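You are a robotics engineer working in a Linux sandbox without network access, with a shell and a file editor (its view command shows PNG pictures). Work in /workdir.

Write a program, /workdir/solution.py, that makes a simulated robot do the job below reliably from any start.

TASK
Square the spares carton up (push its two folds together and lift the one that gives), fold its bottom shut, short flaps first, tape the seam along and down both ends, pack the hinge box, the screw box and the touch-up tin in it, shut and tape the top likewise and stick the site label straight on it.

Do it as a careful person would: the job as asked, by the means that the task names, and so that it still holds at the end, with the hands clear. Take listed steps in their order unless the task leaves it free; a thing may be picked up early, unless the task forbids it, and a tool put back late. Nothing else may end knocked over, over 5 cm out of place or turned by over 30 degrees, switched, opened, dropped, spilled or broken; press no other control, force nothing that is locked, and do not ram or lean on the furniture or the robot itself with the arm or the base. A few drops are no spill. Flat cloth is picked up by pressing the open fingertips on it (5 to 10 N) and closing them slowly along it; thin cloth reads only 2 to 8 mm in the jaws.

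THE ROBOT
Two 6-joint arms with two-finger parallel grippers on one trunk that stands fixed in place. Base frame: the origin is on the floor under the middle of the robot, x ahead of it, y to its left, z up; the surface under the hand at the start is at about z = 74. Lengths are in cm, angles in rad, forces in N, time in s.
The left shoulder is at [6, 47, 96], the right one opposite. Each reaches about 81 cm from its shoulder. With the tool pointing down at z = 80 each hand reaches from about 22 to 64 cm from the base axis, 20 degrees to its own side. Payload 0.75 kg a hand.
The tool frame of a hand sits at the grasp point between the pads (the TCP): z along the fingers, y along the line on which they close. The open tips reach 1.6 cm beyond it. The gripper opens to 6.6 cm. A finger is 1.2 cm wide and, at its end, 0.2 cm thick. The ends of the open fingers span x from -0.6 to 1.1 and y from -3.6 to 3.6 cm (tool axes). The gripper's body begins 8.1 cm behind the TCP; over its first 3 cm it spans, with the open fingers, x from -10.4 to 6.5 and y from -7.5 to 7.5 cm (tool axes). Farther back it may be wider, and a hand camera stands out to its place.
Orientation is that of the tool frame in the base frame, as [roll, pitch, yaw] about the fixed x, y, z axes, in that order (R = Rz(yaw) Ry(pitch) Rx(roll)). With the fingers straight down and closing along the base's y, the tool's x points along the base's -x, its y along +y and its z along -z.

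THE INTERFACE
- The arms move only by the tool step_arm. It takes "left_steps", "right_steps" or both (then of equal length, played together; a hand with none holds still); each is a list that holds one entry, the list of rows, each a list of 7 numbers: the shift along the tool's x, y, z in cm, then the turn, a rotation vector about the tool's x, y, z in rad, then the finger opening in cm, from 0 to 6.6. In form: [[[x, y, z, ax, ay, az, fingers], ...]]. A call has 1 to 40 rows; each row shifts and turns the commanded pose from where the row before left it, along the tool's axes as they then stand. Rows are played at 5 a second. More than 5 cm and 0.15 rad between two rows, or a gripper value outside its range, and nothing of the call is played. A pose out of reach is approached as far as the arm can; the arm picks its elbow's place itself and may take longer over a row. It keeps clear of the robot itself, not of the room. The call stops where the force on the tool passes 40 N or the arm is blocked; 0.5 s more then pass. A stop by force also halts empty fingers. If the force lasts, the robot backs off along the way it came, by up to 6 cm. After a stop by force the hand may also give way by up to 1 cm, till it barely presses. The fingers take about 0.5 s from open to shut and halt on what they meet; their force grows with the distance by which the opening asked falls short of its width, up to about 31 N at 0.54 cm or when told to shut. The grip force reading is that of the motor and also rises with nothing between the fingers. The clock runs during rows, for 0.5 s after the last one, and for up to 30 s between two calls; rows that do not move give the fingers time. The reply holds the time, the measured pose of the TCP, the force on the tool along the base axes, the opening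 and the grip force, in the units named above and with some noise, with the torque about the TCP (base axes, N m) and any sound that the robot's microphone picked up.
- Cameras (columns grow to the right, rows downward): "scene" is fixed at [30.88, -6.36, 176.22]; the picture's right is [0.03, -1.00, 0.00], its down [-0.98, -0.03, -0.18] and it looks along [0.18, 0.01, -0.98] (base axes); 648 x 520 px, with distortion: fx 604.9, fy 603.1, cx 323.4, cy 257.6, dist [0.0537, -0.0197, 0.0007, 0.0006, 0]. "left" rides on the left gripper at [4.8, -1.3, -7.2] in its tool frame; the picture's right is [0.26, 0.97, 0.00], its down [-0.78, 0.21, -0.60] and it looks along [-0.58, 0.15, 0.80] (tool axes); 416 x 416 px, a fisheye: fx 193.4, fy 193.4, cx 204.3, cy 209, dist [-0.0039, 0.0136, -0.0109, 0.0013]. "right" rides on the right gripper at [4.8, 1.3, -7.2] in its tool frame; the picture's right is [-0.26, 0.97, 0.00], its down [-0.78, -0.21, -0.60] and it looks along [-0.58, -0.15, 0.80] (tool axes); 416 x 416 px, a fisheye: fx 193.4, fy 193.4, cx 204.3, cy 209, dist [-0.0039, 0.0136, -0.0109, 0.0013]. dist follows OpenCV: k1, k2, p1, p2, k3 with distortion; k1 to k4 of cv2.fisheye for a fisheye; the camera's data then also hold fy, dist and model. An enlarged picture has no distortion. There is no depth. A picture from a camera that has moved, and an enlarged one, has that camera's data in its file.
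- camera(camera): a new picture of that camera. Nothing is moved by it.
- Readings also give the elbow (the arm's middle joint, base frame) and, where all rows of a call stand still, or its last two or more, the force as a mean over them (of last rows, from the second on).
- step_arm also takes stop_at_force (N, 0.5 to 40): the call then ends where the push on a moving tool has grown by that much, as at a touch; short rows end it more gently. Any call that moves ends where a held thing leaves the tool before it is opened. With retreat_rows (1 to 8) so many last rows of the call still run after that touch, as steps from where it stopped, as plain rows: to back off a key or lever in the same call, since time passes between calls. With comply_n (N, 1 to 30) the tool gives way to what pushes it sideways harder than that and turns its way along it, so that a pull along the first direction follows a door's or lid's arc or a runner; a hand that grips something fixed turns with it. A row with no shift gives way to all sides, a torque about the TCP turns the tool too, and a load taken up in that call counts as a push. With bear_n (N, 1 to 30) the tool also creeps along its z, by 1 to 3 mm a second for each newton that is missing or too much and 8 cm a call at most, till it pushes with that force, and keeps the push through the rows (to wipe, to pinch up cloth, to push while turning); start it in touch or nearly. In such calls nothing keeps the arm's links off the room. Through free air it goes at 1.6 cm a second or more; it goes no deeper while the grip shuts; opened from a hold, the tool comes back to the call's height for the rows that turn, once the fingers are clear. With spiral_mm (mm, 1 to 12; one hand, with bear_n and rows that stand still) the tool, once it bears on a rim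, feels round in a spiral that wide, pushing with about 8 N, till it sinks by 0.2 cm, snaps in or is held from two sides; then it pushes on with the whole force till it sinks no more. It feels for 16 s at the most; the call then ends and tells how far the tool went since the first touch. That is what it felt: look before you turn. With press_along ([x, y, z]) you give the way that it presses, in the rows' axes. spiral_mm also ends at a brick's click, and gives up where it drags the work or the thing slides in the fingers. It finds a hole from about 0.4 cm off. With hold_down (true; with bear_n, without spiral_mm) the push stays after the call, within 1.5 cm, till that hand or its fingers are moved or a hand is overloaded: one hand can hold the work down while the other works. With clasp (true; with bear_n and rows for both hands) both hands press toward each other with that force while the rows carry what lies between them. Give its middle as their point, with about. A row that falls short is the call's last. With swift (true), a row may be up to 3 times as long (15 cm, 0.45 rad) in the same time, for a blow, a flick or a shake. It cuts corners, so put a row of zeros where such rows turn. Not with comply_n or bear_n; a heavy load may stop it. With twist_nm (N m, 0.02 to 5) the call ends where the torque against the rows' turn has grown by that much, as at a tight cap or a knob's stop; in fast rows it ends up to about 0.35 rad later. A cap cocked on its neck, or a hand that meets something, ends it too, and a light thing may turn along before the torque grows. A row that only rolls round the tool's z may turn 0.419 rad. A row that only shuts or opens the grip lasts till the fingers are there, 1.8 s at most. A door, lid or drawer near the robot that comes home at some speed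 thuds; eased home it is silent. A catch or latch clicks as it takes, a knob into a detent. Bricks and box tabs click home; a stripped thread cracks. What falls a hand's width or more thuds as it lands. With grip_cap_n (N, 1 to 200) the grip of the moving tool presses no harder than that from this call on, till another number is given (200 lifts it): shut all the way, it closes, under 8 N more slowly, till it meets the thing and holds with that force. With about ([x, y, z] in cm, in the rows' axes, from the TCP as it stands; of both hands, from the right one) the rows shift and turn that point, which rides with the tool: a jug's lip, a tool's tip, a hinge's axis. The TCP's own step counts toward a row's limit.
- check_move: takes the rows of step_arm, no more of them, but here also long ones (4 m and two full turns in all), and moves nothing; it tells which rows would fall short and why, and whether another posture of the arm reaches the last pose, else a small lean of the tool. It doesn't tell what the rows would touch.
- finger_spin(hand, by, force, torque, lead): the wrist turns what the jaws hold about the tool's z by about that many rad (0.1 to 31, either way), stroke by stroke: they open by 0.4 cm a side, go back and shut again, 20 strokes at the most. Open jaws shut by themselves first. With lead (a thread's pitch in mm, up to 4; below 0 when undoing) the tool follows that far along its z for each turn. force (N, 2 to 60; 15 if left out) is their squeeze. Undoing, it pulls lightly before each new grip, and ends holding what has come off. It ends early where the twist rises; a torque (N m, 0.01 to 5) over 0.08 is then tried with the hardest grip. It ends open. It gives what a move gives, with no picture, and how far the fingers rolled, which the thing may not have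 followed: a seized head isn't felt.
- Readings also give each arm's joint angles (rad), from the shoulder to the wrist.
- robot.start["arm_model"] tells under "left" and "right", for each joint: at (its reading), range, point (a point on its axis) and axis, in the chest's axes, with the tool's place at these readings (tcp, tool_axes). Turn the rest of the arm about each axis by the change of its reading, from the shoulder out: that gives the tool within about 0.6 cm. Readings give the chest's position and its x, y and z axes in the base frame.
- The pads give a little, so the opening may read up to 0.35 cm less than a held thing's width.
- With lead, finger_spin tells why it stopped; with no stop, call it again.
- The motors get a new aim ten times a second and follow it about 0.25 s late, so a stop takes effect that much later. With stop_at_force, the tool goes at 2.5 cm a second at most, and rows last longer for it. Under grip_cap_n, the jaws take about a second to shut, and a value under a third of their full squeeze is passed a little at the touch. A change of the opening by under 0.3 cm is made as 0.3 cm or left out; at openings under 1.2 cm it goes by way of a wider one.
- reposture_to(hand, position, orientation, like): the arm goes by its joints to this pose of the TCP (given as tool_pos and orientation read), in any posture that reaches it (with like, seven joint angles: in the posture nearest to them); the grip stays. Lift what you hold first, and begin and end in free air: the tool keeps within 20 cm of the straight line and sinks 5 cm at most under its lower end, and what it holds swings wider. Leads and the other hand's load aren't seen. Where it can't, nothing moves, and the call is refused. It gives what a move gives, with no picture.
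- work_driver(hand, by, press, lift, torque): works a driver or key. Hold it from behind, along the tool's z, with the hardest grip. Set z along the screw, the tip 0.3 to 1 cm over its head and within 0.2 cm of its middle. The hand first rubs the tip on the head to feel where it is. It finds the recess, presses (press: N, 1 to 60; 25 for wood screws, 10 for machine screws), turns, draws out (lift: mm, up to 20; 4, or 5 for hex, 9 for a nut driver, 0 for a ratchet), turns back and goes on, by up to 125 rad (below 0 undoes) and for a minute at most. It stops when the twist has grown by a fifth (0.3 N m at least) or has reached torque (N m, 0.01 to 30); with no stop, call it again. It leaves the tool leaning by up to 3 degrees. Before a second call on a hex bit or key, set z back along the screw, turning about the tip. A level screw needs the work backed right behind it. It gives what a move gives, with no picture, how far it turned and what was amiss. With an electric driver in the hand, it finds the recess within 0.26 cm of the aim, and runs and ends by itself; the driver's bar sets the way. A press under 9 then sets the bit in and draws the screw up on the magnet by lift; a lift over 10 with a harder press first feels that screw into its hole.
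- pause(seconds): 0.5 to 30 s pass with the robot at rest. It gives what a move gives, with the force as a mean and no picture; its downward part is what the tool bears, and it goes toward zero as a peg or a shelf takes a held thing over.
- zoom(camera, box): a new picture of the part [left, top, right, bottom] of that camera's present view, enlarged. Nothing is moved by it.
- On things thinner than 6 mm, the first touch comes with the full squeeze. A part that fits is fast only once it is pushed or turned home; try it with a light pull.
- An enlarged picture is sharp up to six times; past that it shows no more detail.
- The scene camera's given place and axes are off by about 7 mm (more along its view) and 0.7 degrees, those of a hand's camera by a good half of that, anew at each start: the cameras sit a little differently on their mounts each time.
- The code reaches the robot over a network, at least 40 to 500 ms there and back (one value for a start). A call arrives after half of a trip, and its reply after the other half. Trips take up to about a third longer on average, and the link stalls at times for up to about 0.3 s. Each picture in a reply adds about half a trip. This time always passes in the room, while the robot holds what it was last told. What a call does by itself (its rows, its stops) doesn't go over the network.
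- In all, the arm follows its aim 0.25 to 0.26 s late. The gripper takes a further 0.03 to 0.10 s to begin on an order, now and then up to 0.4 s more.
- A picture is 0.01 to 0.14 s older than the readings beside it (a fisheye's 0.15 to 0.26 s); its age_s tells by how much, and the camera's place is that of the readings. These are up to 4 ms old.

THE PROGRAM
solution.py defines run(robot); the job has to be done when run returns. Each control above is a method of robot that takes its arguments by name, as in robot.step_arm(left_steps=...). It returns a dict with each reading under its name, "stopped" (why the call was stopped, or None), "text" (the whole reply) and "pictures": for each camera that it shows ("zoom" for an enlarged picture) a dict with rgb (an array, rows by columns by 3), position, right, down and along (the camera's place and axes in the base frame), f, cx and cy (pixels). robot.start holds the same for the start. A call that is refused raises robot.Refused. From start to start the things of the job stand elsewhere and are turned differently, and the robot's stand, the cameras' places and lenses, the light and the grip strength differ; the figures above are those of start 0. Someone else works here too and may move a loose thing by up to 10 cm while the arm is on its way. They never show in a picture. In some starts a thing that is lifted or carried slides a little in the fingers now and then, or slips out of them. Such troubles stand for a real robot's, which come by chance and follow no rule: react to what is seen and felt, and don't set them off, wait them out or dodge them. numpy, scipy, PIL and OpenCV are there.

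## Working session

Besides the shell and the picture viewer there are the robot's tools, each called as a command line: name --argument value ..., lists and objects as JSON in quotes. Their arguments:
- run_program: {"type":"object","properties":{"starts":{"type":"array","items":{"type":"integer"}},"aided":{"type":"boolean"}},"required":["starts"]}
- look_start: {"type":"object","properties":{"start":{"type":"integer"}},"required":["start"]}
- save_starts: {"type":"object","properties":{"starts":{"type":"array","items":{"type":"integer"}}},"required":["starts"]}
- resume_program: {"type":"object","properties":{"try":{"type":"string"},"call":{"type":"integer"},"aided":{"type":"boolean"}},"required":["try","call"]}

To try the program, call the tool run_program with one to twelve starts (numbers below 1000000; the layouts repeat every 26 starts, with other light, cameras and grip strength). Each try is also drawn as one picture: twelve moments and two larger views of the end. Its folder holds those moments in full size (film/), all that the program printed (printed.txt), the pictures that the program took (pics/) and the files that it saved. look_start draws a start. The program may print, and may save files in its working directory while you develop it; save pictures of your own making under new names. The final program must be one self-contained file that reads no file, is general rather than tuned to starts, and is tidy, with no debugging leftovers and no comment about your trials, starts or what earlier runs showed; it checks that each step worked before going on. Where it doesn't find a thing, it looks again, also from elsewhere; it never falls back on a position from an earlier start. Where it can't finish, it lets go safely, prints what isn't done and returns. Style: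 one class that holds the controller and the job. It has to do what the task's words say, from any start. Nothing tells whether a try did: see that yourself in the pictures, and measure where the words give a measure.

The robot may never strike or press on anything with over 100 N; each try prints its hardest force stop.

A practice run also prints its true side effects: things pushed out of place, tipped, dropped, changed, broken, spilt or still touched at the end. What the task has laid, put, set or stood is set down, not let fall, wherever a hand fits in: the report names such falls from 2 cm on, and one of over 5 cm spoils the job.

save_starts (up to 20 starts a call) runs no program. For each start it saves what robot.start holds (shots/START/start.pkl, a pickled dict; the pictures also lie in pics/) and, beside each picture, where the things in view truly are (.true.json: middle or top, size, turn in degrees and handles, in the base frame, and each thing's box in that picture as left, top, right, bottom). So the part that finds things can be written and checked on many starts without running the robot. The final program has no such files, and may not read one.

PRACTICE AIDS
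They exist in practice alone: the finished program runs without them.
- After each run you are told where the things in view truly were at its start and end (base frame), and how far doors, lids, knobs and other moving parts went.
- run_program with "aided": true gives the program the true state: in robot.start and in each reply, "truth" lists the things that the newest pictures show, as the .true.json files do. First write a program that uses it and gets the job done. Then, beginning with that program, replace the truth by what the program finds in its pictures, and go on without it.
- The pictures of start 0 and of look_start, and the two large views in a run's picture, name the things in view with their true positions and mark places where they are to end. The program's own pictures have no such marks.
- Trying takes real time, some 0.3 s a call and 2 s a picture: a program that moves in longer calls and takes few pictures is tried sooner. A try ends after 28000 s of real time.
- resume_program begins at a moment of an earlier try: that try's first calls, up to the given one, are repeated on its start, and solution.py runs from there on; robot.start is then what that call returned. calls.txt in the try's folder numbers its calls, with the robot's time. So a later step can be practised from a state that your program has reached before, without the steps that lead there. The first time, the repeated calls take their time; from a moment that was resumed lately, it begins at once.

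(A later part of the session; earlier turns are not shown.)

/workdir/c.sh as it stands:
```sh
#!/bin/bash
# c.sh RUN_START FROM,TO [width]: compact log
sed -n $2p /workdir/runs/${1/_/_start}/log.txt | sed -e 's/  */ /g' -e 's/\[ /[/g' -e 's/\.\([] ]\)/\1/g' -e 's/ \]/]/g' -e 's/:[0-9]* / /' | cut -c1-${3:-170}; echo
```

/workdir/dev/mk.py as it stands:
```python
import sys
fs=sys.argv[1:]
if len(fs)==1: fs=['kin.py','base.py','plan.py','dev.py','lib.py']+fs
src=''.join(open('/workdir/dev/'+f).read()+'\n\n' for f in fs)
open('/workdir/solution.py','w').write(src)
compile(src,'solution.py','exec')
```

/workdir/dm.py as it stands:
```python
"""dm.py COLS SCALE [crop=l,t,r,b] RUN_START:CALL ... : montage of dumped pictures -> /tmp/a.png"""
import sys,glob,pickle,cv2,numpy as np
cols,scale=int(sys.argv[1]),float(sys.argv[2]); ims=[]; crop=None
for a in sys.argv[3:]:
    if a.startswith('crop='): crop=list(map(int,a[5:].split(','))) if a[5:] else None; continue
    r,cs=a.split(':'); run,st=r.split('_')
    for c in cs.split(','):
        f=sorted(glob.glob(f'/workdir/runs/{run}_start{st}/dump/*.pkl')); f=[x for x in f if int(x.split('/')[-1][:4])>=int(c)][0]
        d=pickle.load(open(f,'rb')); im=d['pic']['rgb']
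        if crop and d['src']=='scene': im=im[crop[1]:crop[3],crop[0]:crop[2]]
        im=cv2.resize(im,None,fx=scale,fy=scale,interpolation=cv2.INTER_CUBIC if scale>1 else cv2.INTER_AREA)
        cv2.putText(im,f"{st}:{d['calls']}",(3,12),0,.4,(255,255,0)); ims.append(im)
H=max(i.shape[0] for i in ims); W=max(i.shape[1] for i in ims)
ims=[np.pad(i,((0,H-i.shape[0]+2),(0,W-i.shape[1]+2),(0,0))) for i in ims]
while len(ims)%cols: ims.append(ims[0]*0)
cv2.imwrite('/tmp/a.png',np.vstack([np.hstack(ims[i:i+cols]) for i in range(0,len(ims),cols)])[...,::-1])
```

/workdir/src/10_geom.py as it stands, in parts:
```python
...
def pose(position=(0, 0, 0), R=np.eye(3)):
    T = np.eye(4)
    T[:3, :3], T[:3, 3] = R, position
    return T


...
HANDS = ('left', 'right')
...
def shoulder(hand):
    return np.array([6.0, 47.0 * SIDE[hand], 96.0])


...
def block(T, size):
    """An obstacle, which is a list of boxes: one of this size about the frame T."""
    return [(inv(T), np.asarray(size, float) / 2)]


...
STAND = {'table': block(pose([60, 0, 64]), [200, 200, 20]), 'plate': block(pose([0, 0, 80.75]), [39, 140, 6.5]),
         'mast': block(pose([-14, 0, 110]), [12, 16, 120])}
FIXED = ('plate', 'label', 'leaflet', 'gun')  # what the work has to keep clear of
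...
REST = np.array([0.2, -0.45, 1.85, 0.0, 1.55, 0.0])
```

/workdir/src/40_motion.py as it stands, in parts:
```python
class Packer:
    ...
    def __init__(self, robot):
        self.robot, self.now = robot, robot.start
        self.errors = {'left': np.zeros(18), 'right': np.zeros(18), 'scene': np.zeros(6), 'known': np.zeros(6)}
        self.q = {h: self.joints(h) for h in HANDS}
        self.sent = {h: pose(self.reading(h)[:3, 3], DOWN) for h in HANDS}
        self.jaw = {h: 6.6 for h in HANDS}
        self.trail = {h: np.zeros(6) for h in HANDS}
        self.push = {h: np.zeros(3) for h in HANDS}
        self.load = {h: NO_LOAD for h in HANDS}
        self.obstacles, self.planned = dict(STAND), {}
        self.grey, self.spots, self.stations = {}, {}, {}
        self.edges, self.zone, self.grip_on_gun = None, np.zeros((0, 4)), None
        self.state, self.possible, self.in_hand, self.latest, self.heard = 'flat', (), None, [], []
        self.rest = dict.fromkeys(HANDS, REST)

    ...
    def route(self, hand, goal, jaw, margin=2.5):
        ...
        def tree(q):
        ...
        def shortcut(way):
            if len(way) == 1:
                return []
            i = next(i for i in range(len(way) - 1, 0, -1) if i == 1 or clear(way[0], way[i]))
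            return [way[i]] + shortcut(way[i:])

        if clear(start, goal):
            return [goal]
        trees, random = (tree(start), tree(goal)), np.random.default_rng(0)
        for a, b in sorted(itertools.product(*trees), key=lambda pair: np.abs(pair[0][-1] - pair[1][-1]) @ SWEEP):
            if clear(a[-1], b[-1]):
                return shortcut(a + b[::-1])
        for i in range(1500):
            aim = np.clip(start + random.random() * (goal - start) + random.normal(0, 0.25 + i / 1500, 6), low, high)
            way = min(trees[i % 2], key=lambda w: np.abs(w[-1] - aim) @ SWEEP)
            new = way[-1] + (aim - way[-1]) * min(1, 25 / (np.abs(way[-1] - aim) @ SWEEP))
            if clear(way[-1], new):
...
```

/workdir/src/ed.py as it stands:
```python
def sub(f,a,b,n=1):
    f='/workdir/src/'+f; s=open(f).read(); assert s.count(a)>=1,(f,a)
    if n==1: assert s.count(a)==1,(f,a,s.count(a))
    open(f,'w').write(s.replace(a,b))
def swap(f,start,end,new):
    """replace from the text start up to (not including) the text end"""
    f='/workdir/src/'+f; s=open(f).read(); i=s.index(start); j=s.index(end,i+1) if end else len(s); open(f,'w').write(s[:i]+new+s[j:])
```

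```bash
cd /workdir/src && cat > /tmp/e2.py <<'E'
from ed import *
sub('10_geom.py',"""         'mast': block(pose([-14, 0, 110]), [12, 16, 120])}""","""         'mast': block(pose([-14, 0, 110]), [12, 16, 120]),
         'shoulders': [box for hand in HANDS for box in block(pose(shoulder(hand) - 4 * Z), [16, 16, 21])]}""")
sub('40_motion.py',"trees, random = (tree(start), tree(goal)), np.random.default_rng(0)","trees, random = (tree(start), tree(goal)), self.random")
sub('40_motion.py',"self.rest = dict.fromkeys(HANDS, REST)","self.rest, self.random = dict.fromkeys(HANDS, REST), np.random.default_rng(0)")
E
PYTHONPATH=. python3 /tmp/e2.py; cd ..; ./c.sh 095_45 205,303 190
```

```text
[220] take_gun R p[39.9 -58.7 76.2] e[-0.2 0.1 -0.1] F[1 -1 9] w2.22
[221] take_gun R p[40 -58.7 87] e[-0.1 0.2 0.2] F[4 -4 -9] w2.18 roller [-40.6 31.8 -8.9] aim [-40.8 31.8 -9] s0
 slip [0.7 0.65 0.69 0.69 0.68 0.08] roller [0.15 0 -0.15] swing 0.9
 gun in hand (age 0) centre [0.2 -0 -0.6] handle [0.1 0 -0.6] pivot 0.0
[224] tape R p[41.5 -35.2 121.5] e[-0.1 0.2 -0.5] F[5 1 -1] w2.18 roller [-1.7 5.4 33.4] aim [-2.1 5.5 34.2] s-175
[226] tape R p[64.4 -26.9 98.1] e[-0.3 0.1 -1] F[-6 -0 -2] w2.18 roller [-15.6 0.3 -5.8] aim [-16 -0 -5] s131
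 slip [0.67 0.67 0.67 0.67 0.63 0.26] roller [0.82 0 0.3] swing 0.1
 gun in hand (age 0) centre [0.2 -0.2 -0.7] handle [0.1 -0.1 -0.8] pivot -0.7
[229] tape R p[65.2 -27 97.4] e[0.1 0.1 -0.2] F[-7 -1 -2] w2.18 roller [-14.4 -0.1 -4.9] aim [-14.4 0 -4.7] s139
 NOTE 230 heard rip
[230] tape R p[64.7 -26.8 96.9] e[-0.1 0.1 0] F[6 -3 -2] w2.22 roller [-13.4 0 -4.4] aim [-13.6 0 -4.5] s142
 NOTE 231 heard rip
[231] tape R p[64.6 -26.4 99.3] e[-0.3 0.5 -0.1] F[6 -3 -9] w2.22 roller [-13.1 0 -2.1] aim [-13.6 -0 -2] s142
 NOTE 232 heard rip
[232] tape R p[64.6 -26.4 101] e[-0.3 0.5 -0.1] F[5 -2 -9] w2.22 roller [-13.2 0 -0.4] aim [-13.6 -0.1 -0.3] s142
[233] tape R p[51.7 -19.2 113.3] e[0.2 -0.1 -0.3] F[8 1 -6] w2.18 roller [-11.3 -0.1 2.1] aim [-11.2 -0.1 2.4] s90
 NOTE 234 heard rip
[234] tape R p[51.5 -19.3 112.6] e[0.2 -0.3 0.2] F[2 0 8] w2.18 roller [-11.5 -0.1 1.4] aim [-11.1 -0.1 1.3] s89
 NOTE 235 heard rip
[235] tape R p[49.1 -18.1 112.7] e[0.2 -0.5 0.2] F[6 0 4] w2.18 roller [-9.5 0.3 1.4] aim [-8.9 -0.1 1.3] s87
 NOTE 236 heard rip
[236] tape R p[46.6 -16.7 112.8] e[0.1 -0.5 0.1] F[6 1 3] w2.18 roller [-7.5 0.4 1.4] aim [-6.8 -0.1 1.3] s85
 NOTE 237 heard rip
[237] tape R p[44.3 -15.3 112.8] e[0.2 -0.5 0.1] F[5 2 2] w2.18 roller [-5.5 0.3 1.4] aim [-4.7 -0.1 1.3] s83
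 NOTE 238 heard rip
[238] tape R p[42 -13.9 112.8] e[0.2 -0.4 0.1] F[5 2 4] w2.18 roller [-3.4 0.3 1.4] aim [-2.6 -0.1 1.3] s81
[239] tape L p[32.7 -9.4 94.7] e[-0.1 -0.2 0] F[-3 10 3] w4.6
[240] tape L p[40.6 -1.2 97.5] e[0.3 0.2 -0] F[2 -1 2] w0.0
[241] tape L p[38.8 -5.5 94.6] e[-0.1 -0.4 0.2] F[-5 4 1] w0.0
[242] tape L p[38.9 -5.6 94.6] e[-0.1 -0.5 0.1] F[0 1 25] w0.0
 NOTE 243 heard rip
[243] tape R p[39.8 -12.5 112.8] e[0.3 -0.4 0] F[5 1 4] w2.18 roller [-1.5 0.2 1.3] aim [-0.6 -0.1 1.3] s79
 NOTE 244 heard rip
[244] tape R p[37.5 -11.3 112.8] e[0.3 -0.5 -0] F[5 1 4] w2.18 roller [0.3 0.3 1.3] aim [1.4 -0.1 1.3] s76
 NOTE 245 heard rip
[245] tape R p[35.1 -9.9 112.7] e[0.3 -0.4 -0] F[3 2 4] w2.18 roller [2.6 0.3 1.3] aim [3.4 -0.1 1.3] s75
 NOTE 246 heard rip
[246] tape R p[32.8 -8.5 112.7] e[0.2 -0.4 -0] F[5 2 4] w2.18 roller [4.5 0.3 1.3] aim [5.4 -0.1 1.3] s72
 NOTE 247 heard rip
[247] tape R p[30.5 -7.2 112.5] e[0.3 -0.3 -0.1] F[4 2 3] w2.18 roller [6.5 0.2 1.3] aim [7.4 -0.1 1.3] s70
 NOTE 248 heard rip
[248] tape R p[28.3 -5.9 112.4] e[0.3 -0.4 -0.1] F[0 -2 6] w2.18 roller [8.4 0.3 1.3] aim [9.4 -0.1 1.3] s68
[249] tape R p[26.1 -4.3 112.2] e[0.4 -0.1 -0.3] F[0 -4 4] w2.18 roller [10.4 -0 1.2] aim [11.4 -0.1 1.3] s66
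 NOTE 250 heard rip, rip, rip
[250] coax R p[25.7 -4.1 112.1] e[0.4 -0.2 -0.2] F[1 -3 4] w2.18 roller [10.7 0.1 1.2] aim [11.8 -0.1 1.3] s66
[251] tape R p[11.1 4.3 98.3] e[0.3 -0 -0.2] F[0 -4 -2] w2.18 roller [14.3 -0.1 -0.7] aim [14.6 -0.1 -0.6] s9
 NOTE 252 heard rip
[252] tape R p[12.2 3.7 98.3] e[0.4 -0.1 -0.2] F[-7 8 -8] w2.22 roller [13 -0.1 -0.4] aim [13.6 -0.1 -0.6] s8
 NOTE 253 heard rip
[253] tape R p[12.2 3.7 96.7] e[0.5 -0.1 -0.2] F[-8 5 -2] w2.22 roller [13 -0.1 -2] aim [13.6 -0.1 -2.2] s8
 NOTE 254 heard rip
[254] tape R p[12.2 3.6 94.4] e[0.5 -0.1 -0.4] F[-5 2 -1] w2.22 roller [13 -0.1 -4.2] aim [13.6 -0 -4.3] s7
 NOTE 255 heard snap
[255] tape R p[17.6 0.5 114] e[0.1 0.1 -0.6] F[-2 3 -8] w2.22 roller [18.8 0.1 3.4] aim [19 -0 4] s62
[256] tape L p[38.9 -5.7 94.6] e[-0.1 -0.6 0.2] F[1 -1 1] w0.0
[257] tape L p[40.9 0.1 99] e[0.1 0 0.3] F[8 -6 -0] w0.0
 slip [0.54 0.56 0.55 0.55 0.49 0.27] roller [1 0 0.44] swing -0.4
 gun in hand (age 0) centre [-0.2 -0.5 -0.4] handle [-0.5 -0 -0.4] pivot -0.2
[260] lay_gun_down R p[42.1 -38.9 131.3] e[0.1 -0.3 -0.4] F[4 1 -2] w2.18 roller [-4.7 6 36.6] aim [-4.4 5.8 37] s153
[262] lay_gun_down R p[38.8 -58.4 86.4] e[-0.3 0.1 -0.3] F[-3 3 -1] w2.18 roller [-40.4 31.8 -9.7] aim [-40.8 31.8 -9] s1
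[263] lay_gun_down R p[39.4 -58.9 76.5] e[0.3 0 0.2] F[5 -2 -6] w2.18 roller [-41.9 33.1 -14.9] aim [-41.6 33.2 -15.4] s-1
[264] lay_gun_down R p[39.4 -58.9 76.4] e[0.3 -0.1 0.4] F[-0 1 15] w2.18
 NOTE 265 stopped in row 1 (right hand) the force on the tool passed its limit at 40 N (the readings are from after the stop); the commanded pose is now the measured one
[265] lay_gun_down R p[39.3 -59.1 76.3] e[0 0 0] F[-2 -1 -1] w4.1
TROUBLE a move ended early stopped in row 1 (right hand): the force on the tool passed its limit at 40 N (the readings are from after the stop); the commanded pose is now the measured one [(
 T bbf=90 fbf=90 lbf=90 rbf=90 ltf=1 bw=92 lw=88 rw=88 | inside [37.9, -12.3, 92.1] y-30.0 tNone | spares [33.6, -19.9, 87.6] y-30.0 t90
[267] let_go R p[39.3 -59 76.3] e[0 0 -0] F[2 -1 11] w5.54
[268] let_go R p[39.3 -59.1 76.3] e[0 -0 -0] F[0 -2 8] w6.47
[269] let_go R p[39.4 -59 82.6] e[0.2 0.1 0.3] F[-0 0 -4] w6.55
[270] let_go R p[31 -41.7 111.2] e[-0.2 0.3 -0.1] F[1 -0 -3] w6.55
[271] inspect R p[40.9 -18.5 108.9] e[-0 0.2 -0.2] F[-5 -4 -4] w6.55
 find inverted share [0.84] [38.5 -12.6 150.5 87.3 90 90 90 90] true [37.9 -12.3 150 88.2 90 90 90.2 90.3]
 confirm lit card 99999999
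 seam right [0.23 -2.7 2.75]
 seam scene [0.47 -2.76 -0.5]
[275] take_gun R p[39.8 -58.7 86.3] e[-0.3 0.2 -0] F[5 -2 -1] w5.54
[276] take_gun R p[40 -58.9 82.1] e[-0.1 -0.1 -0.2] F[1 -1 2] w5.54
 find gun share [0.8 0.82] [43.4 -56.8 -1] true [43.1 -56.7 -1]
[278] take_gun R p[40 -58.2 82.5] e[0.1 0.2 0.2] F[5 -2 -3] w5.54
[279] take_gun R p[39.8 -58.4 76.2] e[-0.1 0.1 -0.1] F[-1 0 10] w5.54
[280] take_gun R p[39.8 -58.5 76.3] e[-0.1 -0 -0] F[-3 1 10] w2.18
[281] take_gun R p[39.9 -58.5 86.9] e[0 -0.1 0.1] F[5 -3 -9] w2.18 roller [-40.1 32.4 -9] aim [-40.1 32.4 -9] s1
 slip [0.66 0.68 0.63 0.64 0.64 0.17] roller [0.14 0 -0.06] swing 0.6
 gun in hand (age 0) centre [0.3 -0 -0.5] handle [0.2 -0.1 -0.5] pivot -0.3
[284] tape R p[41.8 -35.6 121.4] e[0.3 -0.2 -0.6] F[4 2 -1] w2.18 roller [-1.9 6 33.3] aim [-1.8 5.9 34.3] s-175
[286] tape R p[64.7 -26.4 97.9] e[-0.3 0.2 -1.2] F[-7 -0 -2] w2.18 roller [-15.5 0.3 -6.1] aim [-16 0 -5] s131
 slip [0.66 0.68 0.66 0.66 0.28 0.26] roller [0.21 0 -0.11] swing 1.3
 gun in hand (age 0) centre [0.4 -0.1 -0.6] handle [0.3 -0.1 -0.8] pivot -1.6
[289] tape R p[65 -26.3 97.2] e[-0.1 0.1 0] F[-6 -1 -2] w2.18 roller [-14.3 -0 -4.8] aim [-14.4 0 -4.7] s139
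[290] tape R p[63.9 -23.9 96.3] e[-1 2.4 -0.2] F[1 -0 -2] w2.18 roller [-11.2 -0.8 -3.8] aim [-13.6 0 -4.5] s145
[291] coax R p[63.6 -23.5 96.3] e[-1.2 2.8 -0.2] F[9 1 -9] w2.18 roller [-10.8 -0.9 -3.8] aim [-13.6 0 -4.5] s145
[292] coax R p[63.5 -23.4 96.2] e[-1.3 2.9 -0.3] F[8 1 -8] w2.18 roller [-10.7 -0.9 -3.8] aim [-13.6 0 -4.5] s145
[293] coax R p[63.1 -24.3 96.3] e[-1.3 3 -0.2] F[9 1 -8] w2.18 roller [-10.7 0.1 -3.8] aim [-13.6 1.1 -4.5] s145
[294] coax R p[64.1 -22.2 96.2] e[-1.3 3.1 -0.3] F[9 1 -8] w2.18 roller [-10.6 -2.2 -3.8] aim [-13.6 -1.1 -4.5] s145
[295] coax R p[63.2 -22.7 96.1] e[-1.6 3.6 -0.4] F[8 2 -8] w2.18 roller [-10 -1.2 -3.6] aim [-13.6 0 -4.5] s146
[296] coax R p[62.5 -24.1 96.3] e[-1.6 3.5 -0.2] F[10 2 -9] w2.18 roller [-10.1 0.4 -3.5] aim [-13.6 1.5 -4.5] s146
[297] coax R p[64 -21.2 96] e[-1.6 3.8 -0.5] F[8 2 -9] w2.18 roller [-9.9 -2.8 -3.8] aim [-13.6 -1.5 -4.5] s146
TROUBLE the tape does not take [('tape', 1937), ('coax', 1356)]
 T bbf=90 fbf=90 lbf=90 rbf=90 btf=0 bw=92 lw=88 rw=88 | inside [34.7, -10.3, 92.1] y-27.0 tNone | spares [30.8, -18.0, 87.6] y-27.0 t90
```

```bash
cd /workdir; ./c.sh 095_42 632,694 190; ls runs/095_start42/dump | tail -32 | tr '\n' ' '
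```

```text
[631] lay_gun_down R p[38.4 -57.4 86.5] e[0.1 0.1 0.1] F[0 0 -4] w5.5
[632] review L p[31 42.2 111.1] e[-0.4 0.1 0] F[4 -1 2] w0.0
[633] review R p[30.9 -42.1 110.8] e[-0.3 0.2 -0.4] F[2 -1 -4] w5.5
 find upright share [0.67 0.67] [41.3 -10.1 146.9 90.3 90 90 90 90] true [41.2 -10.5 147 88.8 90 90 90.2 90.3]
 confirm tape 77777777777777777777789
 T ftf=90 ltf=90 | spares [36.5, -17.8, 79.2] y147.0 t90
== 13 call 635 t 1361
[636] peek L p[23.7 5 90] e[0 0 -0.4] F[-2 5 -0] w6.59
[638] peek L p[31.2 42.5 110.6] e[-0.1 0.4 -0.4] F[4 -2 2] w6.59
[639] peek R p[59 -25.2 89.3] e[0 -0.1 -0.1] F[-5 -2 1] w6.59
[641] peek R p[31.1 -42.4 111] e[-0.1 -0.1 -0.3] F[4 2 2] w6.59
#### 13 peel_label t=1381 cpu=77 mem=218
[642] peel_label L p[45.3 9.7 84.6] e[0.4 0.1 0.1] F[1 -0 1] w2.59
 find label share [0.96] [56.7 10.2 32.6] true [56.3 9.8 32]
[645] peel_label L p[49.4 8.1 83.1] e[-0.2 -0.4 0.3] F[-5 4 6] w2.59
[646] peel_label L p[51 7.3 82.8] e[-0.4 -0.9 0.8] F[-8 7 12] w2.59
[647] peel_label L p[51 7.2 82.7] e[-0.4 -0.9 0.7] F[-7 4 10] w0.26
[648] peel_label L p[41.5 1.9 87] e[0.3 0.2 -0.1] F[0 -1 -4] w0.03
[649] peel_label L p[41.5 1.7 95.8] e[0.3 0.1 -0.2] F[1 -0 -4] w0.03
 T btf=90 ftf=90 ltf=90 rtf=90 bw=91 lw=89 rw=89 | spares [37.2, -19.1, 79.2] y150.0 t90
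== 14 call 650 t 1397
#### 14 stick_label t=1397 cpu=77 mem=218
[651] inspect R p[42.6 -12.7 109.5] e[0.1 0 -0.1] F[-6 -6 -3] w6.59
 find upright share [0.73 0.7] [41.6 -11.2 150.2 90.4 90 90 90 90] true [41.2 -10.5 147 88.8 90 90 90.2 90.3]
[654] stick_label L p[40.4 -5.5 94.7] e[0.3 -0 -0.7] F[-3 6 1] w0.03
 find upright share [0.63 0.62] [41.6 -10.9 150.8 90.5 90 90 90 90] true [41.2 -10.5 147 88.8 90 90 90.2 90.3]
[657] stick_label L p[40.5 -5.3 92.2] e[0.3 0.2 -0] F[1 -2 2] w0.03
 label shares [0 0 0.06 0 0.26]
TROUBLE the label is not over the carton [('stick_label', 1968), ('label_error', 2128), ('label_error', 1988)]
 T btf=90 ftf=90 ltf=90 rtf=90 bw=91 lw=89 rw=89 | spares [37.2, -19.1, 79.2] y150.0 t90
[661] let_go L p[40.5 -5.3 92.2] e[0.3 0.2 -0] F[1 -1 2] w0.03 R p[42.4 -12.5 109.5] e[-0.1 0.2 -0.1] F[-3 -3 -1] w6.59
[662] let_go L p[40.5 -5.3 92.2] e[0.3 0.2 -0] F[0 -0 1] w0.03 R p[42.4 -12.5 109.5] e[-0.1 0.2 -0.1] F[-2 -2 -2] w6.59
[663] let_go L p[37.7 -3.9 96.4] e[0 0.2 0.1] F[4 -7 -3] w0.03
[664] let_go L p[30.8 42.2 110.5] e[-0.5 0.1 -0.5] F[4 -2 2] w0.03
[665] let_go R p[41.8 -13 115.6] e[-0.2 0.2 0] F[-6 -7 -6] w6.59
[666] let_go R p[31.1 -42.4 111.4] e[-0.1 -0.1 0.1] F[4 0 3] w6.59
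 identify upright [('upright', np.float64(0.65)), ('upright', np.float64(0.67))] [41.7 -11.3 150.4 90.4 90 90 90 90] true [41.2 -10.5 147 88.8 90 90 90.2 90.3]
[669] inspect R p[43.3 -13.3 109.2] e[0.4 -0 -0.4] F[-6 -5 -4] w6.59
 find upright share [0.72 0.71] [41.7 -11.3 150.2 91 90 90 90 90] true [41.2 -10.5 147 88.8 90 90 90.2 90.3]
[672] stick_label L p[40.5 -5.5 95] e[0.3 0.2 -0.4] F[-3 5 1] w0.03
 find upright share [0.64 0.67] [41.5 -11 150.3 91 90 90 90 90] true [41.2 -10.5 147 88.8 90 90 90.2 90.3]
[675] stick_label L p[40.4 -5.4 92.1] e[0.1 0.3 -0.1] F[2 -1 2] w0.03
 label shares [0 0 0.21 0 0.3]
 label hanging label [-0.2 -1.1 37.4] true yaw 44.0
[677] stick_label L p[40.4 -5.4 92.1] e[0.1 0.3 -0.1] F[2 -1 2] w0.03
TROUBLE the left hand cannot reach [39 -6 92] [('stick_label', 1972), ('rows', 1073), ('posture', 1059)]
 T btf=90 ftf=90 ltf=90 rtf=90 bw=91 lw=89 rw=89 | spares [37.2, -19.1, 79.2] y150.0 t90
[679] let_go L p[40.4 -5.3 92.1] e[0.1 0.3 -0.1] F[-0 -0 1] w0.03 R p[43.3 -13.2 109.3] e[0.4 0.1 -0.3] F[-2 -2 -3] w6.59
[680] let_go L p[40.4 -5.3 92.1] e[0.1 0.3 -0.1] F[-1 1 0] w0.03 R p[43.2 -13.2 109.3] e[0.4 0.1 -0.3] F[-3 -2 -4] w6.59
[681] let_go L p[37.9 -4 96.5] e[0.1 0.2 0.2] F[3 -7 -2] w0.03
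[682] let_go L p[31 42.2 111] e[-0.3 0 -0] F[3 -1 2] w0.03
[683] let_go R p[42.3 -13.9 115.4] e[-0.1 -0.1 -0.1] F[-7 -7 -7] w6.59
[684] let_go R p[31.2 -42.4 111] e[0 -0.1 -0.2] F[4 0 3] w6.59
 identify upright [('upright', np.float64(0.68)), ('upright', np.float64(0.68))] [41.8 -11.2 150.5 90.5 90 90 90 90] true [41.2 -10.5 147 88.8 90 90 90.2 90.3]
[687] inspect R p[43 -13.1 109.3] e[0.1 0.2 -0.3] F[-6 -6 -4] w6.59
 find upright share [0.73 0.72] [41.8 -11.3 150.3 91.3 90 90 90 90] true [41.2 -10.5 147 88.8 90 90 90.2 90.3]
[690] stick_label L p[40.5 -5.5 94.9] e[0.2 0.1 -0.5] F[-3 6 1] w0.03
 find upright share [0.63 0.7] [41.6 -11 150.6 91.1 90 90 90 90] true [41.2 -10.5 147 88.8 90 90 90.2 90.3]
[693] stick_label L p[40.6 -5.4 92.1] e[0.3 0.2 -0.1] F[0 -1 3] w0.03
 label shares [0 0 0.24 0 0.28]
TROUBLE the label is not over the carton [('stick_label', 1968), ('label_error', 2128), ('label_error', 1988)]
 T btf=90 ftf=90 ltf=90 rtf=90 bw=91 lw=89 rw=89 | spares [37.2, -19.1, 79.2] y150.0 t90
[697] let_go L p[40.6 -5.4 92.1] e[0.3 0.2 -0.1] F[0 -1 1] w0.03 R p[43.1 -13.1 109.3] e[0.2 0.2 -0.3] F[3 3 2] w6.59

0655_right.pkl 0656_scene.pkl 0658_right.pkl 0659_scene.pkl 0660_scene.pkl 0667_right.pkl 0668_scene.pkl 0670_right.pkl 0671_scene.pkl 0673_right.pkl 0674_scene.pkl 0676_right.pkl 0677_scene.pkl 0678_scene.pkl 0685_right.pkl 0686_scene.pkl 0688_right.pkl 0689_scene.pkl 0691_right.pkl 0692_scene.pkl 0694_right.pkl 0695_scene.pkl 0696_scene.pkl 0703_right.pkl 0704_scene.pkl 0706_right.pkl 0707_scene.pkl 0709_right.pkl 0710_scene.pkl 0712_right.pkl 0713_scene.pkl 0714_scene.pkl 
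```

```bash
cd /workdir; python3 dm.py 3 1.1 095_42:643,644,650,652,658,659; cat src/50_seeing.py
```

```text
    # ------------------------------------------------------------ looking

    def view(self, camera, picture):
        """A picture with what is needed to measure in it."""
        if camera not in self.grey:
            self.grey[camera] = table_grey(picture)
        arms = [self.balls(h, self.joints(h), self.width(h)) for h in HANDS if h != camera]
        if camera in HANDS:
            arms.append(carried(self.tool(camera), finger_balls(self.width(camera)) * [1, 1, 1, 1.35]))
        view = {'camera': camera, 'picture': picture, 'image': balanced(picture, self.grey[camera]),
                'arms': np.vstack(arms), 'mount': camera_pose(picture)}
        if camera in HANDS:
            view.update(motors=self.motors(camera), mount=inv(self.reading(camera)) @ view['mount'])
        return view

    def look(self, camera):
        return self.view(camera, self.call('camera', camera=camera)['pictures'][camera])

    def looks(self, name):
        """Views by the scene camera and by each empty hand that is near the thing."""
        near = [h for h in HANDS if self.load[h] is NO_LOAD and norm(self.aim(h)[:2, 3] - self.spots[name][:2]) < 42]
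        self.latest = [self.look(camera) for camera in (*near, 'scene')]
        return self.latest

    def eye(self, view, error=None):
        """Where the camera of a view truly was."""
        camera = view['camera']
        error = self.errors[camera] if error is None else error
        T = view['mount'] @ offset(error[-6:])
        return footing(camera, error) @ fk(camera, view['motors'] + error[:6]) @ T if camera in HANDS else T

    def overhead(self, views, points, names):
        """The maps of the named colours at these points, blended from all views, and the weight that each view has at each point."""
        sums, weights = dict.fromkeys(names, 0), []
        for view in views:
            eye = self.eye(view)
            maps, way = colours(view, project(view['picture'], eye, points)), eye[:3, 3] - points
            weight = maps['known'] * ramp(way[..., 2] / norm(way), 0.55, 0.9) * (way @ eye[:3, 2] < 0)
            weights.append(np.float32(weight * ~hidden(eye[:3, 3], points, view['arms']) * np.minimum(view['picture']['f'] / norm(way), 10)))
            for c in names:
                sums[c] = sums[c] + (maps[c].T * weights[-1].T).T
        return {c: np.float32(sums[c].T / (sum(weights).T + 0.05)).T for c in names}, np.array(weights)

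    def table_edge(self, views, points, contrast):
        """The first row of these points on the table's plane at which the table ends in a straight line, or the view does."""
        maps, weights = self.overhead(views, points, ['rgb'])
        balls = np.insert(points.reshape(-1, 3), 3, 2.5, axis=1)
        bare = np.min([gaps(balls, self.obstacles[name]) for name in ('carton', 'label', 'gun', *GOODS)], axis=0) > 0
        usable = (weights.sum(axis=0) > 1) & bare.reshape(points.shape[:2])
        change = np.ma.masked_array(maps['rgb'][4:] - maps['rgb'][:-4], np.dstack([~(usable[4:] & usable[:-4])] * 3))
        strength = norm(np.ma.median(change, axis=1).filled(1))
        return points[3 + np.argmax(np.r_[strength, 1] > contrast), 0]

    def seam(self, view, rim):
        """The dark line between the long flaps: how plain it is, how far it lies off the rim's middle and how far it is turned."""
        best, across = (0, 0, 0), np.arange(-50, 51) * 0.06
        maps, weights = self.overhead([view], app(rim, grid(np.arange(-44, 45) / 4, across, 0)), ['rgb', 'card'])
        light = maps['rgb'].mean(axis=2) + 0.05
        beside, card = (np.minimum(np.roll(a, 7, 1), np.roll(a, -7, 1)) for a in (light, maps['card'] * (weights[0] > 0.3)))
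        groove = np.clip(1 - light / beside, 0, 0.5) * card
        for turn in np.arange(-7, 7.1, 0.25):
            line = sum(np.roll(row, -round((i - 44) / 4 * sin(turn) / 0.06)) for i, row in enumerate(groove)) / 4
            best = max(best, (line.max() - np.median(line), across[line.argmax()], turn))
        return best

    def match(self, views, name, spot, reach, turns):
        """The best match of a thing within reach (cm) of a spot and at these turns from it: its score, up to 1, and its spot."""
        parts = shape(name, spot)
        height = max(p[1][2, 3] for p in parts)
        radius = max(norm(p[1][:2, 3] - spot[:2]) + norm(p[2]) for p in parts) + 2
        step = max(0.3, radius / 50)
        inner, outer = (np.arange(-int(r / step), int(r / step) + 1) * step for r in (radius, radius + reach))
        maps, weights = self.overhead(views, grid(spot[0] + outer, spot[1] + outer, height), {p[0] for p in parts} - {'any'})
        unseen = np.float32(0.35 * ramp(weights.sum(axis=0), 0.5, 0))
        origin = np.average([self.eye(view)[:3, 3] for view in views], axis=0, weights=weights.sum(axis=(1, 2)) + 1e-9)
        best = (-1, spot)
        for turn in turns:
            turned = np.r_[spot[:2], spot[2] + turn, spot[3:]]
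            seen, score = cast(origin, grid(spot[0] + inner, spot[1] + inner, height), shape(name, turned)), 0
            for colour, values in maps.items():
                inside = seen == colour
                around = (cv2.blur(np.float32(inside), (9, 9)) > 0.1) & ~inside & (seen != 'any')
                template = np.float32(inside / max(1, inside.sum()) - around / max(1, around.sum()))
                score = score + cv2.matchTemplate(values + unseen, template, cv2.TM_CCORR) / len(maps)
            where = np.array(np.unravel_index(score.argmax(), score.shape))
            if score.max() > best[0]:
                best = (float(score.max()), np.r_[turned[:2] + (where - (len(score) - 1) / 2) * step, turned[2:]])
        return best

    def fit(self, views, spots, reaches, calibrate=False):
        """Moves the things (and the cameras' and joints' errors) till their outlines lie on those in the views.

        Gives the spots, and for each thing the share of its outline that the better views show there.
        """
        state = {name: np.array(spot, float) for name, spot in spots.items()}
        prior = {name: (spot.copy(), spread(spot)) for name, spot in state.items()}
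        for camera in {view['camera'] for view in views} if calibrate else ():
            state[camera] = self.errors[camera].copy()
            prior[camera] = (0, ERROR_SPREAD[camera in HANDS])
        ends = np.cumsum([0] + [len(x) for x in state.values()])
        columns = {key: slice(a, b) for key, a, b in zip(state, ends, ends[1:])}
        for reach in reaches:
            bodies = {name: [shape(name, state[name] + d) for d in nudges(prior[name][1])] for name in spots}
            slopes, misses, noise, shares = [], [], [], {name: [0.0] for name in spots}
            for view in views:
                camera, picture = view['camera'], view['picture']
                eyes = [self.eye(view, state[camera] + d) for d in nudges(prior[camera][1])] if calibrate else [self.eye(view)]
                for name, body in bodies.items():
                    index, local, found, normal, count = outline(view, eyes[0], body[0], reach)
                    if len(index) < 4:
                        continue
                    points = [placed_points(parts, index, local) for parts in body]
                    slope = np.zeros((len(index), ends[-1]))
                    for key, pairs in ((name, [(eyes[0], p) for p in points]), (camera, [(e, points[0]) for e in eyes])):
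                        miss = np.column_stack([((project(picture, *pair) - found) * normal).sum(axis=1) for pair in pairs])
                        if key in columns:
                            slope[:, columns[key]] = (miss[:, 1:] - miss[:, :1]) / NUDGE
                    pixel = norm(points[0] - eyes[0][:3, 3]) / picture['f']
                    slopes.append(slope), misses.append(miss[:, 0]), noise.append(np.hypot(0.4, max(0.06, reach / 5) / pixel))
                    shares[name].append((np.abs(miss[:, 0]) < np.hypot(0.8, 0.2 / pixel)).sum() / max(count, 20))
            if not slopes:
                return spots, dict.fromkeys(spots, 0.0)
            noise = np.concatenate(noise)
            slope, miss = np.vstack(slopes) / noise[:, None], np.concatenate(misses) / noise
            drift, step = np.concatenate([(state[key] - prior[key][0]) / prior[key][1] for key in state]), np.zeros(ends[-1])
            for _ in range(8):
                weighted = slope.T / (1 + (miss + slope @ step) ** 2) / 6
                step = -np.linalg.solve(weighted @ slope + np.eye(ends[-1]), weighted @ miss + drift)
            for key in state:
                state[key] += step[columns[key]] * prior[key][1]
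        for camera in state.keys() - spots.keys():
            if camera in HANDS:
                self.q[camera] = self.q[camera] + (state[camera] - self.errors[camera])[:6]
            self.errors[camera] = state[camera]
        return {name: state[name] for name in spots}, {name: sorted(found)[-1 - len(found) // 5] for name, found in shares.items()}
```

View /tmp/a.png

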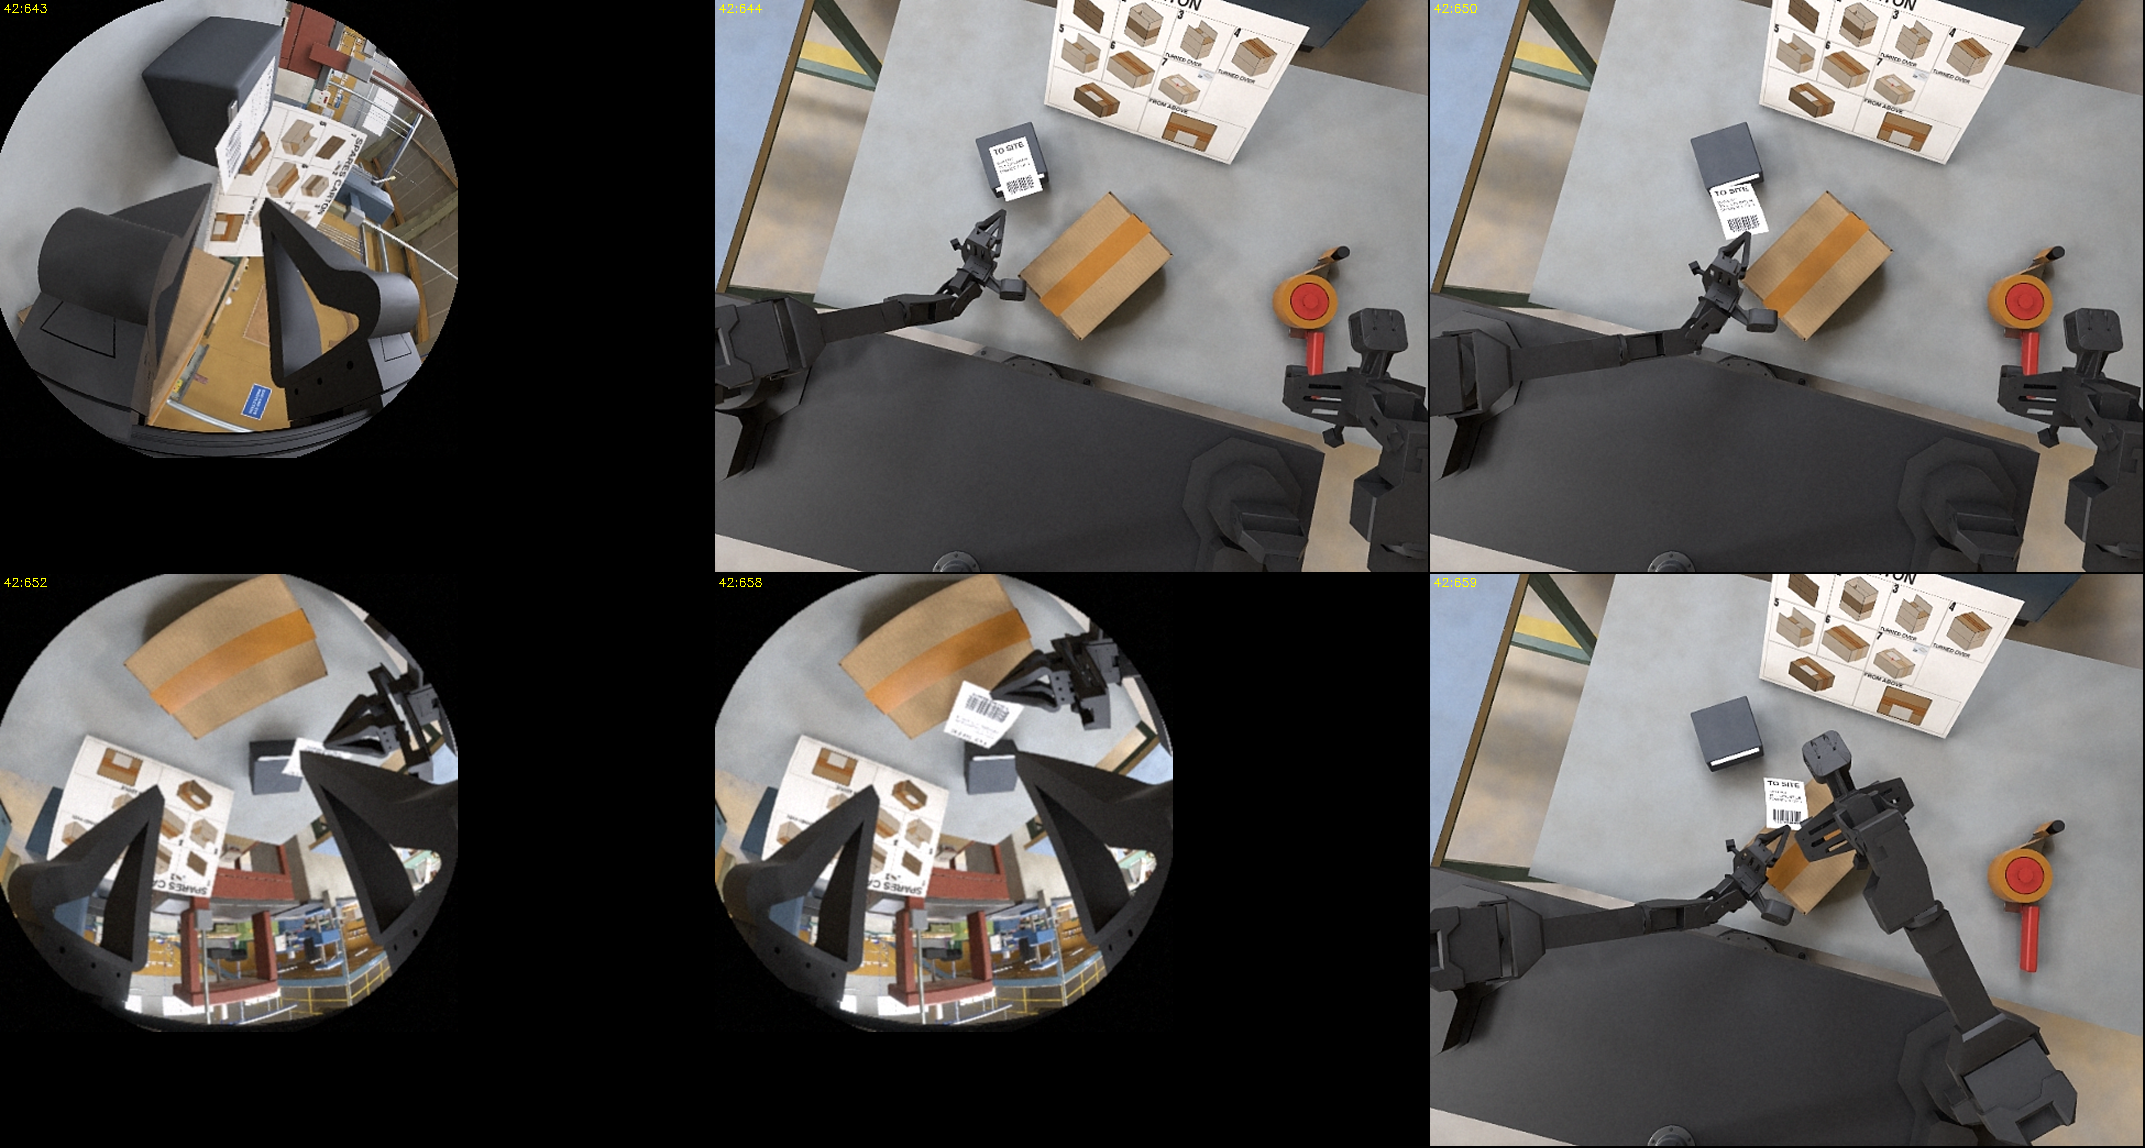

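```bash
cd /workdir/src && ls -la && wc -l *.py && cat mk.py st.sh dryall.sh
```

```text
total 224
drwxr-xr-x 2 agent agent  4096 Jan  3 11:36 .
drwxr-xr-x 8 agent agent  4096 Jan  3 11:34 ..
-rw-r--r-- 1 agent agent  7736 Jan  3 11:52 10_geom.py
-rw-r--r-- 1 agent agent  5978 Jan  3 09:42 20_shapes.py
-rw-r--r-- 1 agent agent 28244 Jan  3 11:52 25_scripts.py
-rw-r--r-- 1 agent agent  9706 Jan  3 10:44 30_vision.py
-rw-r--r-- 1 agent agent 12988 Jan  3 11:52 40_motion.py
-rw-r--r-- 1 agent agent  7260 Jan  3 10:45 45_planning.py
-rw-r--r-- 1 agent agent  9018 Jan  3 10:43 50_seeing.py
-rw-r--r-- 1 agent agent  8982 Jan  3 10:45 55_finding.py
-rw-r--r-- 1 agent agent 21518 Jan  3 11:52 60_job.py
-rw-r--r-- 1 agent agent    43 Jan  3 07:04 90_run.py
-rw-r--r-- 1 agent agent 13390 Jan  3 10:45 dev_overlay.py
-rw-r--r-- 1 agent agent  2252 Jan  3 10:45 dry.py
-rwxr-xr-x 1 agent agent   287 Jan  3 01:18 dryall.sh
-rw-r--r-- 1 agent agent   414 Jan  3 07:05 ed.py
-rw-r--r-- 1 agent agent  1372 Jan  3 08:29 ev.py
-rw-r--r-- 1 agent agent  2568 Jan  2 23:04 fake.py
-rw-r--r-- 1 agent agent  1034 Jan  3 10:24 gv.py
-rw-r--r-- 1 agent agent   389 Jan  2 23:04 mk.py
-rw-r--r-- 1 agent agent  1938 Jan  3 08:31 pl.py
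-rwxr-xr-x 1 agent agent   315 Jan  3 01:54 st.sh
-rw-r--r-- 1 agent agent  2747 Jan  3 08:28 vz.py
-rw-r--r-- 1 agent agent  2918 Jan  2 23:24 x_collect.py
-rw-r--r-- 1 agent agent  1460 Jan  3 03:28 x_crease.py
-rw-r--r-- 1 agent agent   633 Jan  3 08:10 x_flip.py
-rw-r--r-- 1 agent agent   511 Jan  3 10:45 x_job.py
-rw-r--r-- 1 agent agent   716 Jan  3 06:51 x_label.py
-rw-r--r-- 1 agent agent  3171 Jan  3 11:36 x_lever.py
-rw-r--r-- 1 agent agent  1649 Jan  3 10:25 x_tape.py
   240 10_geom.py
   116 20_shapes.py
   466 25_scripts.py
   181 30_vision.py
   243 40_motion.py
   121 45_planning.py
   136 50_seeing.py
   154 55_finding.py
   400 60_job.py
     4 90_run.py
   226 dev_overlay.py
    39 dry.py
     7 ed.py
    20 ev.py
    44 fake.py
    17 gv.py
     6 mk.py
    34 pl.py
    42 vz.py
    52 x_collect.py
    20 x_crease.py
    17 x_flip.py
    18 x_job.py
    16 x_label.py
    49 x_lever.py
    32 x_tape.py
  2700 total
"""mk.py [x_file]: no argument builds the final program; with one, the development build."""
import sys,glob,os
os.chdir(os.path.dirname(os.path.abspath(__file__)))
fs=sorted(glob.glob('[1-8]*.py'))+(['dev_overlay.py',sys.argv[1]] if len(sys.argv)>1 else ['90_run.py'])
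src=''.join(open(f).read() for f in fs)
compile(src,'solution.py','exec'); open('/workdir/solution.py','w').write(src)
#!/bin/bash
# st.sh RUN_DIR|- STATE_NAME FIRST LAST : build the dev program resuming from a saved state
cd /workdir/src; s=None; [ "$1" != - ] && s="'/workdir/runs/$1/$2.pkl'" && grep "^== $2 " ../runs/$1/log.txt
sed -i "s|^STATE, FIRST, LAST = .*|STATE, FIRST, LAST = $s, $3, $4|" x_job.py; python3 mk.py x_job.py
#!/bin/bash
cd /workdir/src; export OMP_NUM_THREADS=1; a=(); b=(); n=0
for i in ${@:-$(seq 0 25)}; do ((n++%2)) && b+=($i) || a+=($i); done
timeout 560 python3 dry.py ${a[@]} >/tmp/o1 2>&1 & timeout 560 python3 dry.py ${b[@]} >/tmp/o2 2>&1; wait; cat /tmp/o1 /tmp/o2 | cut -c1-${W:-220}
```

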